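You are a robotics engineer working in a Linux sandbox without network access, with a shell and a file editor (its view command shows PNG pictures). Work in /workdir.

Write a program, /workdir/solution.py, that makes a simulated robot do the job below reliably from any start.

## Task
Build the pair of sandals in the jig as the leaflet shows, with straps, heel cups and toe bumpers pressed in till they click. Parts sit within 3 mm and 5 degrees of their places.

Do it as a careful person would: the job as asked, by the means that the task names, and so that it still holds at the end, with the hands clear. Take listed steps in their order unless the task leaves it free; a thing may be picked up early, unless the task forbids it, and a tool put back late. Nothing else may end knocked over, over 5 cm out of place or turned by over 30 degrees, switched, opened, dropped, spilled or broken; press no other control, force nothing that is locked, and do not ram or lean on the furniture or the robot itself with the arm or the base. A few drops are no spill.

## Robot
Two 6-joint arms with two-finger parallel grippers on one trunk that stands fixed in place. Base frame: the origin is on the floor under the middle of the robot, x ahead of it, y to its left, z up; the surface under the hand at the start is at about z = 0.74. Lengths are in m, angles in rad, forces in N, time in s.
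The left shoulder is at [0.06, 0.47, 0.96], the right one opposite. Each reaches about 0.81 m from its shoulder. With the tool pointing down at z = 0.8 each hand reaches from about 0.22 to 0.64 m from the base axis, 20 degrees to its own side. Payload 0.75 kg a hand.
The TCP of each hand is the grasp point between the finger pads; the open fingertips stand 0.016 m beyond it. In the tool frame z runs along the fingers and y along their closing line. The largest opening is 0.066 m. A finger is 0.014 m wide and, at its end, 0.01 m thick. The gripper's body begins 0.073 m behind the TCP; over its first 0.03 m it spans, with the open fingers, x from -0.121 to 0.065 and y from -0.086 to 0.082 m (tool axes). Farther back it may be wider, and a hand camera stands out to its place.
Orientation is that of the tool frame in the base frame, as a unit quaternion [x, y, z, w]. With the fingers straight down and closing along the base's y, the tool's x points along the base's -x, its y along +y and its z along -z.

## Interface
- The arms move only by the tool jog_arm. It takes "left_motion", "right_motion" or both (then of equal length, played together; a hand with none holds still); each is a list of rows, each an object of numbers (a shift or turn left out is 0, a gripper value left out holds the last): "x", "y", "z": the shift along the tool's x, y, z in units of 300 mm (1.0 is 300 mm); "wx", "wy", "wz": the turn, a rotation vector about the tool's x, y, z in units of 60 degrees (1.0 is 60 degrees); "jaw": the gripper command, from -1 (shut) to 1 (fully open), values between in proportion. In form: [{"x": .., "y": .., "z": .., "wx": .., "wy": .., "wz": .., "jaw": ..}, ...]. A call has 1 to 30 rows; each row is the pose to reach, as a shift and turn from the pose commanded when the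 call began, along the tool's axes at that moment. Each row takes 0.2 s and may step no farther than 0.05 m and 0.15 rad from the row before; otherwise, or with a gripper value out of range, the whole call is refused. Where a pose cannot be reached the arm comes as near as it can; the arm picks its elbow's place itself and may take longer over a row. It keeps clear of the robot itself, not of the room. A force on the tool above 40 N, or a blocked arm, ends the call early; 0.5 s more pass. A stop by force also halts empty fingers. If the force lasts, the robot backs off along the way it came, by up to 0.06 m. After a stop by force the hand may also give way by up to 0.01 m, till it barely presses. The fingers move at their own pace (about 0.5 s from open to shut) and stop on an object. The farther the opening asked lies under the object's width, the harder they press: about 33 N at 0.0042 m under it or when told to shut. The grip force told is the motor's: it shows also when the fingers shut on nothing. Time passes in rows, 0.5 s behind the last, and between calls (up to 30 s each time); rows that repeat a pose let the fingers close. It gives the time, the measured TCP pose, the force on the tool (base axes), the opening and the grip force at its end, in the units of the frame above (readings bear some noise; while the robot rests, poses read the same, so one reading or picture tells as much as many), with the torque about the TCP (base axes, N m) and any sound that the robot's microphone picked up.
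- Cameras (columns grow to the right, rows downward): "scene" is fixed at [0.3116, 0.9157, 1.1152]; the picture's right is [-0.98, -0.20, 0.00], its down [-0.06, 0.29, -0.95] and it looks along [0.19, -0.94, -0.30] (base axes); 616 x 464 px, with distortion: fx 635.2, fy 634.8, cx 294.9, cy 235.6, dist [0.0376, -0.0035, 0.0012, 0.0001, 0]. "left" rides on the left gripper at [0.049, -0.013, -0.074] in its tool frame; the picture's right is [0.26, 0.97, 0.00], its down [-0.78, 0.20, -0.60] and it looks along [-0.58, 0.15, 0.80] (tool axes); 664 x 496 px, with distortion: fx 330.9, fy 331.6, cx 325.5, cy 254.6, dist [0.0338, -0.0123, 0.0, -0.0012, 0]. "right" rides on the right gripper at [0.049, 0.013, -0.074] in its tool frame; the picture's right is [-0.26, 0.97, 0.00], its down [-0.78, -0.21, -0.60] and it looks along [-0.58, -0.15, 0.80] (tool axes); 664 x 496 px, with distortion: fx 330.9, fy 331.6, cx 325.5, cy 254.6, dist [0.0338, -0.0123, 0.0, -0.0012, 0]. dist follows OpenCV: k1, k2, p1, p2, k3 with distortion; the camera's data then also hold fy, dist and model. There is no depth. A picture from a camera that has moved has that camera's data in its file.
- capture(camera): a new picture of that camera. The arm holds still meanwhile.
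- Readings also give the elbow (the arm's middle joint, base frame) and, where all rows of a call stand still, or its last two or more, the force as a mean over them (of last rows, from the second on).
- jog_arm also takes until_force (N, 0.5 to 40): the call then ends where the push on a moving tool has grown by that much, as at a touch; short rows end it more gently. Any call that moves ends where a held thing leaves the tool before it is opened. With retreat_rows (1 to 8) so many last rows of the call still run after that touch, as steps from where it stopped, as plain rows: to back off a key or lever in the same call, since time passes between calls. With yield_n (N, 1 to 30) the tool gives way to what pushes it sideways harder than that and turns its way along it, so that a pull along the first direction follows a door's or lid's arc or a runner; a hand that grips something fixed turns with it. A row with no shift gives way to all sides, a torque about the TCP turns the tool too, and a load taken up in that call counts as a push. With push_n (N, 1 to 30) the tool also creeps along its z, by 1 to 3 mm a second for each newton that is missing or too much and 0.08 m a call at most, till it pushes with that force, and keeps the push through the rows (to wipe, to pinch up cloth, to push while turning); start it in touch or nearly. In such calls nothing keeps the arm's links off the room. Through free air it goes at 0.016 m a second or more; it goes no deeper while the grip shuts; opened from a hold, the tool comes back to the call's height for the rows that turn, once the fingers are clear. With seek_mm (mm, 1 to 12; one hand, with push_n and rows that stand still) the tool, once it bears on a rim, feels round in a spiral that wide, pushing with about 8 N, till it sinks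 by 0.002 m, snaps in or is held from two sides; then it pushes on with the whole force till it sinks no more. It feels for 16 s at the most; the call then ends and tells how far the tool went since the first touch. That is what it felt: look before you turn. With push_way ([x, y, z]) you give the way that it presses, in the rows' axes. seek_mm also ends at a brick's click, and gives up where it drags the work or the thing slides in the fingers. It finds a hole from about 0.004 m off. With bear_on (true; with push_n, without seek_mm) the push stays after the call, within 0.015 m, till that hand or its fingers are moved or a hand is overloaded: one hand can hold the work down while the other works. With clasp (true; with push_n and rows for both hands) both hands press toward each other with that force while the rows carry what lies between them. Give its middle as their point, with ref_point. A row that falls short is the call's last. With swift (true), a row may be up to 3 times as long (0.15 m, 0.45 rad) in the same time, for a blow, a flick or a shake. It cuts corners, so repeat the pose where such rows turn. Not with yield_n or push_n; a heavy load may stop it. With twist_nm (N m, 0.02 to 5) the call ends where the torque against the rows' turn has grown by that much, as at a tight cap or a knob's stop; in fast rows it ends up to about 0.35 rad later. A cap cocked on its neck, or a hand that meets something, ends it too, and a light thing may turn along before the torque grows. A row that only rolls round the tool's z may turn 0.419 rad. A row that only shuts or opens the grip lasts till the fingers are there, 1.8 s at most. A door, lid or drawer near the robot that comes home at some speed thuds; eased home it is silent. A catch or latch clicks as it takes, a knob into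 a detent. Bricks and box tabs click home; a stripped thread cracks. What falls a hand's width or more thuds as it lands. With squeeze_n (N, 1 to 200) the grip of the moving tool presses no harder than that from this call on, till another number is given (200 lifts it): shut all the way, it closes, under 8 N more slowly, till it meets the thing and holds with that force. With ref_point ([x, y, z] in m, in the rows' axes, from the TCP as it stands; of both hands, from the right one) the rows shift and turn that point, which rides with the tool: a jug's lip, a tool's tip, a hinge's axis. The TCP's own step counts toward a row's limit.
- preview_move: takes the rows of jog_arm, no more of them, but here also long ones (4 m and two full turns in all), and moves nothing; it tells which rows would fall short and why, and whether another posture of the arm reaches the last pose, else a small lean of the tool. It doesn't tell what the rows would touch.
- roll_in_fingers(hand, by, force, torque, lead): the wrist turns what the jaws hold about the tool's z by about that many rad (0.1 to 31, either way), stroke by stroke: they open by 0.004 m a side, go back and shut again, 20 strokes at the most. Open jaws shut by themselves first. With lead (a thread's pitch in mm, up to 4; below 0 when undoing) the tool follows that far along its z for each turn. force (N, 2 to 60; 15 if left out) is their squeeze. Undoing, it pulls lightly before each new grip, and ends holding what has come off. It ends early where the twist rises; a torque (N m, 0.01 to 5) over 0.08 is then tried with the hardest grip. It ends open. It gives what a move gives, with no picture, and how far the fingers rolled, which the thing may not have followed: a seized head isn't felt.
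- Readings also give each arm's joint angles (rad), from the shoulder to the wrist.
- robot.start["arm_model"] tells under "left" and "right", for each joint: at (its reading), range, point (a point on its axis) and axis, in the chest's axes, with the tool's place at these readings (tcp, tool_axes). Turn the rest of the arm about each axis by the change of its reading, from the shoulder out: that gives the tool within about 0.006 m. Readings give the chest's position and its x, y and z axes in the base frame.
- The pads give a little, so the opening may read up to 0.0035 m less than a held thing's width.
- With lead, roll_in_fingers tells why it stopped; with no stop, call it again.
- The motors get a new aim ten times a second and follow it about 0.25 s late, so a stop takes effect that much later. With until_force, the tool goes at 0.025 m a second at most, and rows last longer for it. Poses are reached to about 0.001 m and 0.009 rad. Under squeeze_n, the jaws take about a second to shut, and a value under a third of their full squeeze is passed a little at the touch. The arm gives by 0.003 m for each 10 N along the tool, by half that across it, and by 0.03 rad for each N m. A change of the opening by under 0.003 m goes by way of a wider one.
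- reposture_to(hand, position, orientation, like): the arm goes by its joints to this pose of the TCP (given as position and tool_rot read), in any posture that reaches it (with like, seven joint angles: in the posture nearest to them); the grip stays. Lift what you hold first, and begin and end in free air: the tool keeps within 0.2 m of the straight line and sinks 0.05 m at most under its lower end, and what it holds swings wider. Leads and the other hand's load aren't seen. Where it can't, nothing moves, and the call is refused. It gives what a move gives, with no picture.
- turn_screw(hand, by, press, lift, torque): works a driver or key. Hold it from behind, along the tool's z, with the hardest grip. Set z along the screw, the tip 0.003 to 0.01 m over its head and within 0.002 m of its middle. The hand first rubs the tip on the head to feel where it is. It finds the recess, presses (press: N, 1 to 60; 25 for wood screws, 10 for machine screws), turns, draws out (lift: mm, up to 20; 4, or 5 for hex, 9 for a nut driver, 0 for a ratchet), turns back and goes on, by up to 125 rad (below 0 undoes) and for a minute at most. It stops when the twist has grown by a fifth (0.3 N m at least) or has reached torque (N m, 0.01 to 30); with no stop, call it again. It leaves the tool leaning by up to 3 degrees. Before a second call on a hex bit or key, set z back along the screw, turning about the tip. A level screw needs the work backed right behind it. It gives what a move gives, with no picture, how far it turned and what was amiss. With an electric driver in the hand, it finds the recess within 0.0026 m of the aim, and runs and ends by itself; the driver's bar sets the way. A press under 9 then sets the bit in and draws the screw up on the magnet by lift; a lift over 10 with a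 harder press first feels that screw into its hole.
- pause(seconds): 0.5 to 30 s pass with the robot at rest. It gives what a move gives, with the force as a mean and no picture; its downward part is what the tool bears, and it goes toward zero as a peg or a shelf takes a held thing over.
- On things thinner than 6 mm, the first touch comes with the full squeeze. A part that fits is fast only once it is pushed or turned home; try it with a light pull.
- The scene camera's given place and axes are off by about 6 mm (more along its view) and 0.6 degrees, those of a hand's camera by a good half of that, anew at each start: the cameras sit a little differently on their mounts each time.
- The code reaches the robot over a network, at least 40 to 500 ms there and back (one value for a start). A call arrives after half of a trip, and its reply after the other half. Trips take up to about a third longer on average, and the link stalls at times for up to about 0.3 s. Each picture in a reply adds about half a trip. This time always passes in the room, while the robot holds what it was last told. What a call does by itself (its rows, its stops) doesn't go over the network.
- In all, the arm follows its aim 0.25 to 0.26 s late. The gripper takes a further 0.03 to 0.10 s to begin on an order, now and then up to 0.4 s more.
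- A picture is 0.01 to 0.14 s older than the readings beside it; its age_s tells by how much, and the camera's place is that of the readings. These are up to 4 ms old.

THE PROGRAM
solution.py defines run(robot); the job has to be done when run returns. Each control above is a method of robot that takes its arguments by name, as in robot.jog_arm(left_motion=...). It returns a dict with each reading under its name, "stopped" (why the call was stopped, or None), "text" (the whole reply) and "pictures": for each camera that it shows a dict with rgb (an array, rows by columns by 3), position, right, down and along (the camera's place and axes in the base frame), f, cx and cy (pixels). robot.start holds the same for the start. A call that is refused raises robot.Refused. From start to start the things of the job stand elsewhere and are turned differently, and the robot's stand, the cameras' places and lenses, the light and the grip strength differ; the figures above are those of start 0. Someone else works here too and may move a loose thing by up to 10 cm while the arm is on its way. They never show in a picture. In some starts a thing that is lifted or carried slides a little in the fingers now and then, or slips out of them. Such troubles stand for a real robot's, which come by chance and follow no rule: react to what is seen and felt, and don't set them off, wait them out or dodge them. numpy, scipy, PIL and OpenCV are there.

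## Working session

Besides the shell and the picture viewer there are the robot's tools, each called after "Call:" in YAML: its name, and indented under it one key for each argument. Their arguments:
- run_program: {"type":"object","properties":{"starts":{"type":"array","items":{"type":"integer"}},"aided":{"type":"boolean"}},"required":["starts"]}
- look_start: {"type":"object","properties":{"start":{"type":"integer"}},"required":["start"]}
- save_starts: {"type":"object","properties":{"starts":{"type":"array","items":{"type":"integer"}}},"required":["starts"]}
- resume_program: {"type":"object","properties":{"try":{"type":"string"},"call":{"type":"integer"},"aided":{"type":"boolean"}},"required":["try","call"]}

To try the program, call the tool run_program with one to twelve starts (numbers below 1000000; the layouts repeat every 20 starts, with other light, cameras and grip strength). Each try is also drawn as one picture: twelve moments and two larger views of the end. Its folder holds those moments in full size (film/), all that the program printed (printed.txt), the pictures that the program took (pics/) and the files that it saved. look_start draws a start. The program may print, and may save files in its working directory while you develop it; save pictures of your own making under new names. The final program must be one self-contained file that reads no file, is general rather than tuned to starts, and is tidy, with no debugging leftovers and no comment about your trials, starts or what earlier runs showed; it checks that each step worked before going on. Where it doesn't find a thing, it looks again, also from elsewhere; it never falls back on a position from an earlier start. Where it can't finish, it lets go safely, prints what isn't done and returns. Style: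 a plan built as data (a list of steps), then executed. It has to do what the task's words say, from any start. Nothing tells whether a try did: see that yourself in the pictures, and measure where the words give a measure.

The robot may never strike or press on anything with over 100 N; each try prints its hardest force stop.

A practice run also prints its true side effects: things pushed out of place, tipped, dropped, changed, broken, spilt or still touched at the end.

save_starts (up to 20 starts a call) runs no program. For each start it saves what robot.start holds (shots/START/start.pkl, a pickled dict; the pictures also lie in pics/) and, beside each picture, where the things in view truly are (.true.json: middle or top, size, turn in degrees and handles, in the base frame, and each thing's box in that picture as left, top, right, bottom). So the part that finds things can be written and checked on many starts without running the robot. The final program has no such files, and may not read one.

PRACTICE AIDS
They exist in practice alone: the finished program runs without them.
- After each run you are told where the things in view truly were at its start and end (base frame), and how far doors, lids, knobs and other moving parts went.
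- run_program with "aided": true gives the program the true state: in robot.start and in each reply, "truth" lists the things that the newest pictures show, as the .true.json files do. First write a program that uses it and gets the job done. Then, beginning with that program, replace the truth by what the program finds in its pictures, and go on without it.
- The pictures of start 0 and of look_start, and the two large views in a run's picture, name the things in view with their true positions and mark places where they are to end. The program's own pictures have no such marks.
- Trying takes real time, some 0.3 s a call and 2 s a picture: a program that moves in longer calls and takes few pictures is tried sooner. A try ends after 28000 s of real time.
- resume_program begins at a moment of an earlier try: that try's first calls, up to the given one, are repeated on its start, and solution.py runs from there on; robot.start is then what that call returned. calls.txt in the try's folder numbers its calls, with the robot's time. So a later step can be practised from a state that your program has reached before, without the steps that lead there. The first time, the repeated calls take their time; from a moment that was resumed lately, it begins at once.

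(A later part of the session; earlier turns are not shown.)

View /workdir/tmp/m1.png

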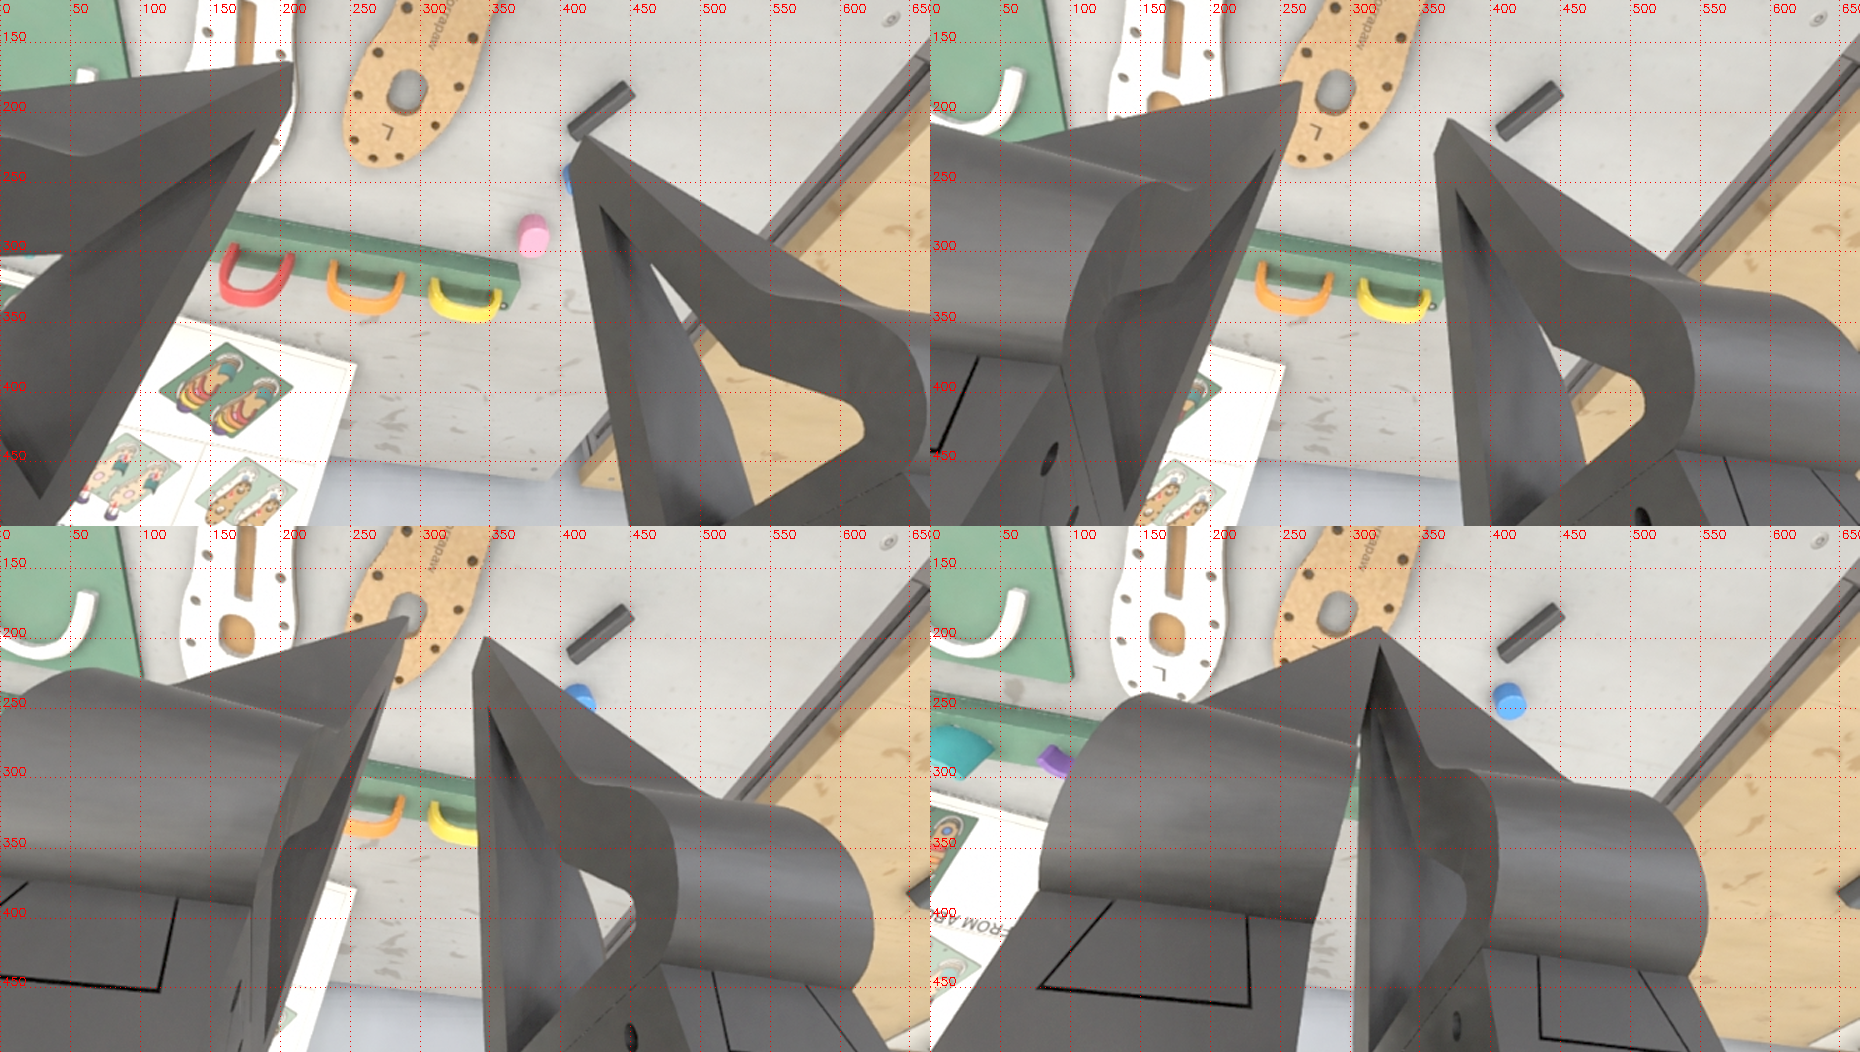

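```bash
cd /workdir; ls -la . src tmp runs; cat params.py build.py; wc -l src/*
```

```text
.:
total 60
drwxr-xr-x  8 agent agent 4096 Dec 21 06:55 .
drwxr-xr-x 22 root  root  4096 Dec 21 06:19 ..
-rw-r--r--  1 agent agent  431 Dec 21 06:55 build.py
-rw-r--r--  1 agent agent 3774 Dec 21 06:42 explore_lib.py
-rw-r--r--  1 agent agent 1556 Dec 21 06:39 kin.py
-rw-r--r--  1 agent agent 1855 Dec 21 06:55 params.py
drwxr-xr-x  2 agent agent 4096 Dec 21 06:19 pics
drwxr-xr-x  5 agent agent 4096 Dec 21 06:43 runs
drwxr-xr-x 22 agent agent 4096 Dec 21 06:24 shots
-rw-r--r--  1 agent agent 7356 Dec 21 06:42 solution.py
drwxr-xr-x  2 agent agent 4096 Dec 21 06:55 src
drwxr-xr-x  3 agent agent 4096 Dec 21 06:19 start0
drwxr-xr-x  2 agent agent 4096 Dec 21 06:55 tmp

runs:
total 20
drwxr-xr-x 5 agent agent 4096 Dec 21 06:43 .
drwxr-xr-x 8 agent agent 4096 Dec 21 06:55 ..
drwxr-xr-x 4 agent agent 4096 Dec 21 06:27 002_start0
drwxr-xr-x 4 agent agent 4096 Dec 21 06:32 003_start0
drwxr-xr-x 4 agent agent 4096 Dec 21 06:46 004_start0

src:
total 40
drwxr-xr-x 2 agent agent 4096 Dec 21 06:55 .
drwxr-xr-x 8 agent agent 4096 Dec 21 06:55 ..
-rw-r--r-- 1 agent agent 1663 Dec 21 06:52 a_head.py
-rw-r--r-- 1 agent agent 7016 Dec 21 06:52 b_shapes.py
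-rw-r--r-- 1 agent agent 5416 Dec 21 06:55 c_models.py
-rw-r--r-- 1 agent agent 9533 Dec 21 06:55 d_picture.py

tmp:
total 3092
drwxr-xr-x 2 agent agent    4096 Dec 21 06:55 .
drwxr-xr-x 8 agent agent    4096 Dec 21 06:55 ..
-rw-r--r-- 1 agent agent   24640 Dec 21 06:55 _S.py
-rw-r--r-- 1 agent agent    5349 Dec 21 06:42 ba1.pkl
-rw-r--r-- 1 agent agent    3385 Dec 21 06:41 ba1.py
-rw-r--r-- 1 agent agent    1376 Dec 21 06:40 cal1.py
-rw-r--r-- 1 agent agent    2177 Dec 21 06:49 geo.py
-rw-r--r-- 1 agent agent     446 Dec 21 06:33 ld.py
-rw-r--r-- 1 agent agent 2210962 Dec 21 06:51 m1.png
-rw-r--r-- 1 agent agent  881080 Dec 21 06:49 m2.png
-rw-r--r-- 1 agent agent     639 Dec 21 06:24 montage.py
-rw-r--r-- 1 agent agent    1699 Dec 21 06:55 off.py
import json,os,numpy as np
P=dict(
 sole=[(-101.4,0),(-98.5,11),(-91,19.5),(-80,24.3),(-66,26),(-50,25.7),(-35,25.7),(-20,27.2),(-5,30),(8,32.5),(20,33.3),(35,32.2),(50,30),(65,25.5),(80,19),(92,11),(100,1),(102.3,-9),(99,-20),(90,-28.5),(78,-33.7),(63,-36.8),(48,-38),(33,-37),(18,-34.7),(5,-31),(-10,-28.5),(-28,-26.3),(-47,-25.1),(-65,-26.2),(-80,-24.7),(-91,-20),(-98.5,-11.5)],
 heel=(-64.2,-0.2), shank=(-15.2,0.0), ball=(36.8,-2.7), ballr=9.0,
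 cuph=[(-83.2,17.4),(-83.2,-18.0),(-92.7,-0.3)], bumh=[(84.4,9.5),(84.4,-23.7),(93.3,-7.1)],
 insh=[(-13.2,21.0),(-13.2,-21.0)], midh=[(18.8,26.2),(18.8,-28.0)], toeh=[(50.8,23.1),(50.8,-31.0)],
 hole=6.7, tread=4.0, solebev=0.6, bedbev=0.8,
 nest=(0.0,59.0), plate=(240,236,6.0), plater=8.0, ribgap=0.8, ribw=7.0, ribh=8.0, ribbev=1.0, ribends=(-60,46),
 rack=(842,40,21.0), rackr=4.0, rackbev=1.0, slots=(43,126,209,292,375), cupx=3.0,bumx=-3.0,
 peg=17.0, pegd=6.0, pegbev=1.2,
 cup=[(6.0,20.5),(-1.0,14.0),(-5.0,7.0),(-6.3,0)], cupw=6.0, cuptop=35.0, cupbev=1.2,
 bum=[(-6.0,19.0),(1.0,13.0),(4.8,6.5),(5.9,0)], bumw=6.0, bumtop=19.0, bumbev=1.2,
 ins=[(22,0),(22,15),(21,28),(16,40),(8,44.8),(0,45.8)], mid=[(28.2,0),(28,12),(25.5,23),(19,31.5),(10,35),(0,35.8)], toe=[(28.2,0),(28,9),(25.5,17),(19,23.5),(10,26.2),(0,26.8)],
 strapw=4.5, strapbev=0.8, cushbev=1.5, shankbev=0.8, shankr=1.0)
f='/workdir/params.json'
if os.path.exists(f): P.update(json.load(open(f)))
def fmt(v,nd=2):
    if isinstance(v,(list,tuple,np.ndarray)):
        s=', '.join(fmt(a,nd) for a in v)
        return '['+s+']' if isinstance(v[0],(list,tuple,np.ndarray)) else '('+s+')'
    return repr(round(float(v),nd)+0.0)
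def fill(text,P=P,nd=2):
    import re
    return re.sub(r'@(\w+)@',lambda m:fmt(P[m.group(1)],nd),text)
P.setdefault('finger',[(4.3,0,16),(-4.5,0,16),(19.5,26,-37),(-21,6,-55),(22,5,-48),(22,75,-48)])
import glob,sys,types
sys.path.insert(0,'/workdir')
import params
def source(upto='z',P=None,nd=2):
    return params.fill(''.join(open(f).read() for f in sorted(glob.glob('/workdir/src/*.py')) if f.split('/')[-1][0]<=upto),P or params.P,nd)
def load(upto='z',P=None):
    m=types.ModuleType('S'); src=source(upto,P,6); open('/workdir/tmp/_S.py','w').write(src); exec(compile(src,'/workdir/tmp/_S.py','exec'),m.__dict__); return m
   80 src/a_head.py
  131 src/b_shapes.py
  122 src/c_models.py
  177 src/d_picture.py
  510 total
```

```bash
cd /workdir; cat src/a_head.py src/b_shapes.py src/c_models.py
```

```text
"""Builds the pair of sandals in the jig, in the order of the leaflet."""
import itertools
from collections import namedtuple

import cv2
import numpy as np
from scipy.interpolate import CubicSpline
from scipy.spatial.transform import Rotation

MM = 0.001
DEG = np.pi / 180
TABLE = 0.74
UP = np.array([0.0, 0.0, 1.0])
HANDS = ("left", "right")


# ---------------------------------------------------------------- poses (4 x 4 matrices)

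def rot(vector):
    return cv2.Rodrigues(np.array(vector, float))[0]


def rotvec(matrix):
    return Rotation.from_matrix(matrix).as_rotvec()


def rx(angle):
    return rot([angle, 0, 0])


def ry(angle):
    return rot([0, angle, 0])


def rz(angle):
    return rot([0, 0, angle])


def pose(position=(0, 0, 0), axes=None):
    out = np.eye(4)
    out[:3, 3] = position
    if axes is not None:
        out[:3, :3] = axes
    return out


def inverse(a):
    return pose(-a[:3, :3].T @ a[:3, 3], a[:3, :3].T)


def apply(a, points):
    return np.asarray(points) @ a[:3, :3].T + a[:3, 3]


def nudged(a, delta):
    """The pose shifted by delta[:3] and turned about its origin by delta[3:], in the outer axes."""
    return pose(a[:3, 3] + delta[:3], rot(delta[3:]) @ a[:3, :3])


def shifted(a, shift):
    return pose(a[:3, 3] + shift, a[:3, :3])


def difference(a, b):
    """The nudge that takes pose b to pose a."""
    return np.r_[a[:3, 3] - b[:3, 3], rotvec(a[:3, :3] @ b[:3, :3].T)]


def yaw_of(a):
    return np.arctan2(a[1, 0], a[0, 0])


def unit(vectors):
    return vectors / np.maximum(np.linalg.norm(vectors, axis=-1, keepdims=True), 1e-12)


def norm(vector):
    return float(np.linalg.norm(vector))


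# ---------------------------------------------------------------- shapes (outlines in mm)

def resampled(points, step=0.25):
    """A closed outline with evenly spaced points, counter-clockwise."""
    points = np.asarray(points, float)
    ring = np.vstack([points, points[:1]])
    if np.sum(ring[:-1, 0] * ring[1:, 1] - ring[1:, 0] * ring[:-1, 1]) < 0:
        ring = ring[::-1]
    along = np.r_[0, np.cumsum(np.linalg.norm(np.diff(ring, axis=0), axis=1))]
    at = np.linspace(0, along[-1], int(along[-1] / step), endpoint=False)
    return np.c_[np.interp(at, along, ring[:, 0]), np.interp(at, along, ring[:, 1])]


def curve(points, closed=False, count=300):
    points = np.asarray(points, float)
    if closed:
        points = np.vstack([points, points[:1]])
    along = np.r_[0, np.cumsum(np.linalg.norm(np.diff(points, axis=0), axis=1))]
    spline = CubicSpline(along, points, bc_type="periodic" if closed else "not-a-knot")
    return spline(np.linspace(0, along[-1], count, endpoint=not closed))


def oblong(x, y, length, width, radius):
    corners = []
    for quarter, (sx, sy) in enumerate(((1, 1), (-1, 1), (-1, -1), (1, -1))):
        angle = (quarter + np.linspace(0, 1, 13)) * np.pi / 2
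        corners.append(np.c_[x + sx * (length / 2 - radius) + radius * np.cos(angle),
                             y + sy * (width / 2 - radius) + radius * np.sin(angle)])
    return np.vstack(corners)


def disc(x, y, diameter):
    return oblong(x, y, diameter, diameter, diameter / 2)


def band(line, width, rounded=False):
    """The outline of a strip along a line, with square or round ends."""
    tangent = unit(np.gradient(line, axis=0))
    side = tangent[:, ::-1] * [-1, 1]
    angle = np.linspace(0, np.pi, 13)[1:-1, None]
    outline = []
    for sign, end in ((1, -1), (-1, 0)):
        outline.append((line + sign * side * width / 2)[::sign])
        if rounded:
            outline.append(line[end] + sign * width / 2 * (np.cos(angle) * side[end] + np.sin(angle) * tangent[end]))
    return np.vstack(outline)


def both_halves(half, axis):
    """A line from its first half, which ends on the mirror line."""
    half = np.asarray(half, float)
    return np.vstack([half, half[-2::-1] * np.where(np.arange(2) == axis, -1, 1)])


Edges = namedtuple("Edges", "point normal tangent colour rim doubt")


class Prism:
    """An outline with holes, extruded from low to high along the z of its axes, with bevelled rims."""
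    CELL = 0.4

    def __init__(self, outline, low, high, colour, bevel=(0, 0), holes=(), hole_bevel=0.0, axes=np.eye(3),
                 doubt=0.3, hidden=()):
        self.low, self.high, self.colour, self.axes = low, high, colour, axes
        self.bevel, self.hole_bevel, self.doubt, self.hidden = bevel, hole_bevel, doubt, hidden
        self.loops = [resampled(outline)] + [resampled(hole)[::-1] for hole in holes]
        self.normals = [unit(np.roll(loop, -2, 0) - np.roll(loop, 2, 0))[:, ::-1] * [1, -1] for loop in self.loops]
        self.box = np.array([[*self.loops[0].min(0), low], [*self.loops[0].max(0), high]])
        self.corner = self.box[0, :2] - 2
        filled = np.zeros(((self.box[1, :2] + 2 - self.corner) / self.CELL).astype(int)[::-1], np.uint8)
        cv2.fillPoly(filled, [np.int32((loop - self.corner) / self.CELL * 16) for loop in self.loops], 1, shift=4)
        self.depth_map = (cv2.distanceTransform(filled, cv2.DIST_L2, 5) - 1) * self.CELL

    def depth(self, points):
        """How far points (mm, in the prism's axes) lie inside it; negative outside."""
        cell = np.rint((points[..., :2] - self.corner) / self.CELL).astype(int)
        rows, columns = self.depth_map.shape
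        side = self.depth_map[np.clip(cell[..., 1], 0, rows - 1), np.clip(cell[..., 0], 0, columns - 1)]
        under, over = self.high - points[..., 2], points[..., 2] - self.low
        return np.minimum.reduce([side, under, over, (side + under - self.bevel[1]) * 0.7,
                                  (side + over - self.bevel[0]) * 0.7])

    def hides(self, eye, points):
        """Which points the prism hides from the eye (metres, in the body's frame)."""
        eye, points = eye @ self.axes / MM, points @ self.axes / MM
        way = np.where(abs(eye - points) < 1e-9, 1e-9, eye - points)
        cuts = (self.box[:, None] - points) / way
        first, last = np.maximum(cuts.min(0).max(1), 0), np.minimum(cuts.max(0).min(1), 1)
        hit = np.flatnonzero(first < last)
        out = np.zeros(len(points), bool)
        if len(hit):
            at = first[hit, None] + (last - first)[hit, None] * np.linspace(0.01, 0.99, 28)
            out[hit] = self.depth(points[hit, None] + at[..., None] * way[hit, None]).max(1) > 0.45
        return out

    def edges(self, eye, spacing):
        """Points along the contours that the eye sees, about spacing (mm) apart."""
        eye = eye @ self.axes / MM
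        found = []

        def add(point, normal, tangent, is_hole):
            count = len(point)
            found.append((point, normal, tangent, np.full(count, is_hole),
                          np.full(count, self.doubt * (0.4 if is_hole else 1))))

        for number, (loop, normals) in enumerate(zip(self.loops, self.normals)):
            is_hole = number > 0
            stride = max(1, min(int(spacing / 0.25), len(loop) // 12))
            flat, wall = (np.c_[v[::stride], np.zeros(len(v[::stride]))] for v in (loop, normals))
            for name, level, sign, bevel in (("low", self.low, -1, self.bevel[0]), ("high", self.high, 1, self.bevel[1])):
                if name in self.hidden and not is_hole or is_hole and (eye[2] - level) * sign < 0:
                    continue
                bevel = self.hole_bevel if is_hole else bevel
                sight, cap = flat + UP * level - eye, UP * sign
                a, b = np.sum(wall * sight, 1)[:, None], (sight @ cap)[:, None]
                keep = (a * b < 0)[:, 0] | is_hole
                normal = wall if is_hole else unit(abs(b) * wall + abs(a) * cap)
                point = flat + UP * level - bevel * np.where((abs(a) > abs(b)) | is_hole, wall, cap)
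                add(point[keep], normal[keep], np.cross(UP, wall)[keep], is_hole)
            if not is_hole:
                facing = np.sum(normals * (loop - eye[:2]), 1) > 0
                levels = np.arange(self.low + self.bevel[0] + spacing / 2, self.high - self.bevel[1] - 0.5, spacing)
                for at in np.flatnonzero(facing != np.roll(facing, 1)):
                    normal = unit(np.r_[(loop[at] - eye[:2])[::-1] * [1, -1], 0])
                    ones = np.ones((len(levels), 1))
                    add(np.c_[ones * loop[at], levels], ones * normal * np.sign(normal[:2] @ normals[at]), ones * UP, False)
        point, normal, tangent, rim, doubt = (np.concatenate(column) for column in zip(*found))
        return Edges(point @ self.axes.T * MM, normal @ self.axes.T, tangent @ self.axes.T,
                     np.full(len(point), self.colour, object), rim, doubt * MM)


# ---------------------------------------------------------------- the things of the job (mm; left sandal, toe to +x)

SOLE = curve(@sole@, closed=True)
POCKETS = {"heel cushion": @heel@, "shank": @shank@, "ball cushion": @ball@}
INSERTS = {"heel cushion": (22, 22, 11), "shank": (48, 10, @shankr@), "ball cushion": (32, 22, @ballr@)}
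SOCKETS = {"heel cup": @cuph@,
           "toe bumper": @bumh@,
           "instep strap": @insh@,
           "middle strap": @midh@,
           "toe strap": @toeh@}
WALLS = {"heel cup": (@cup@, @cupw@, @cuptop@),
         "toe bumper": (@bum@, @bumw@, @bumtop@)}
ARCHES = {"instep strap": @ins@,
          "middle strap": @mid@,
          "toe strap": @toe@}
COLOURS = {"outsole": "white", "footbed": "cork", "shank": "black", "heel cushion": "blue", "ball cushion": "pink",
           "heel cup": "teal", "toe bumper": "purple", "instep strap": "red", "middle strap": "orange",
           "toe strap": "yellow"}
SOLE_HEIGHT, TREAD, PEG = 12.0, @tread@, @peg@
PLATE, NEST = @plate@, @nest@
RACK = @rack@
RACK_PLACES = dict(zip(SOCKETS, zip((@cupx@, @bumx@, 0, 0, 0), @slots@)))
ACROSS = np.array([[0.0, 0, 1], [1, 0, 0], [0, 1, 0]])


def pegs_of(kind):
    return np.array(SOCKETS[kind]) - np.mean(SOCKETS[kind], 0)


def pocket(kind):
    length, width, radius = INSERTS[kind]
    return oblong(*POCKETS[kind], length + 0.8, width + 0.8, radius + 0.4)


def sole_prisms(kind, side):
    flip = [1, side]
    pockets = [name for name in POCKETS if kind == "outsole" or name != "shank"]
    holes = [disc(x, y, @hole@) for places in SOCKETS.values() for x, y in places] + [pocket(name) for name in pockets]
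    holes = [hole * flip for hole in holes]
    if kind == "footbed":
        return [Prism(SOLE * flip, 0, SOLE_HEIGHT, "cork", (@bedbev@, @bedbev@), holes, hidden=["low"])]
    return [Prism(SOLE * flip, TREAD, SOLE_HEIGHT, "white", (0, @solebev@), holes, hidden=["low"]),
            Prism(SOLE * flip, 0, TREAD, "brown", hidden=["low", "high"], doubt=2)]


def part_prisms(kind, side):
    """A part's shape. Its origin is under its middle; that of a pegged part is where the pegs begin."""
    colour = COLOURS[kind]
    if kind in ("outsole", "footbed"):
        return sole_prisms(kind, side)
    if kind in INSERTS:
        height, bevel = (14, @shankbev@) if kind == "shank" else (20, @cushbev@)
        return [Prism(oblong(0, 0, *INSERTS[kind]), 0, height, colour, (bevel, bevel), doubt=0.2)]
    if kind in WALLS:
        half, width, height = WALLS[kind]
        body = Prism(band(curve(both_halves(half, 1)), width, True), 0, height, colour, (0, @cupbev@), doubt=0.2)
    else:
        outline = band(curve(both_halves(ARCHES[kind], 0)), @strapw@)
        body = Prism(outline, -8, 8, colour, (@strapbev@, @strapbev@), axes=ACROSS, doubt=0.25)
    return [body] + [Prism(disc(x, y, @pegd@), -PEG, 0, "peg", (@pegbev@, 0), doubt=0.15, hidden=["high"])
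                     for x, y in pegs_of(kind)]


def jig_prisms():
    length, width, height = PLATE
    prisms = [Prism(oblong(0, 0, length, width, @plater@), 0, height, "green", (0, 0.5), doubt=0.5)]
    loop = resampled(SOLE)
    outward = unit(np.roll(loop, -8, 0) - np.roll(loop, 8, 0))[:, ::-1] * [1, -1]
    line = loop + outward * (@ribgap@ + @ribw@ / 2)
    heel_end, toe_end = @ribends@
    for chosen in (loop[:, 0] < heel_end, loop[:, 0] > toe_end):
        start = np.argmax(chosen & ~np.roll(chosen, 1))
        rib = band(np.roll(line, -start, 0)[:chosen.sum():4], @ribw@) + NEST
        prisms += [Prism(rib * [1, side], height, height + @ribh@, "white", (0, @ribbev@)) for side in (1, -1)]
    return prisms


def rack_prisms():
    length, width, height = RACK
    holes = [disc(x + dx, side * y + dy, @hole@) for kind, (x, y) in RACK_PLACES.items()
             for side in (1, -1) for dx, dy in pegs_of(kind)]
    return [Prism(oblong(0, 0, width, length, @rackr@), 0, height, "green", (0, @rackbev@), holes, doubt=0.5)]


def rack_place(kind, side):
    x, y = RACK_PLACES[kind]
    return pose(np.array([x, side * y, RACK[2]]) * MM)


def seat(kind, side):
    """Where a part belongs: an outsole in the jig, the others in the frame of the sole that takes them."""
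    if kind == "outsole":
        place = (*NEST, PLATE[2])
    elif kind == "footbed":
        place = (0, 0, SOLE_HEIGHT)
    elif kind in POCKETS:
        place = (*POCKETS[kind], TREAD)
    else:
        place = (*np.mean(SOCKETS[kind], 0), SOLE_HEIGHT)
    return pose(np.array(place) * [MM, side * MM, MM])


class Body:
    """A rigid thing. Its pose is in the base frame, or in the camera's frame of the hand that holds it."""

    def __init__(self, kind, side, prisms):
        self.kind, self.side, self.prisms = kind, side, prisms
        self.pose, self.hand, self.slot = None, None, None
        corners = np.vstack([np.array(list(itertools.product(*p.box.T))) @ p.axes.T for p in prisms]) * MM
        self.box = np.array([corners.min(0), corners.max(0)])
        self.middle, self.radius = self.box.mean(0), norm(self.box[1] - self.box[0]) / 2

    def __str__(self):
        return {1: "left ", -1: "right ", 0: ""}[self.side] + self.kind

    def edges(self, eye, spacing):
        return Edges(*(np.concatenate(column) for column in zip(*(p.edges(eye, spacing) for p in self.prisms))))

    def hides(self, eye, points):
        return np.any([prism.hides(eye, points) for prism in self.prisms], 0)
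```

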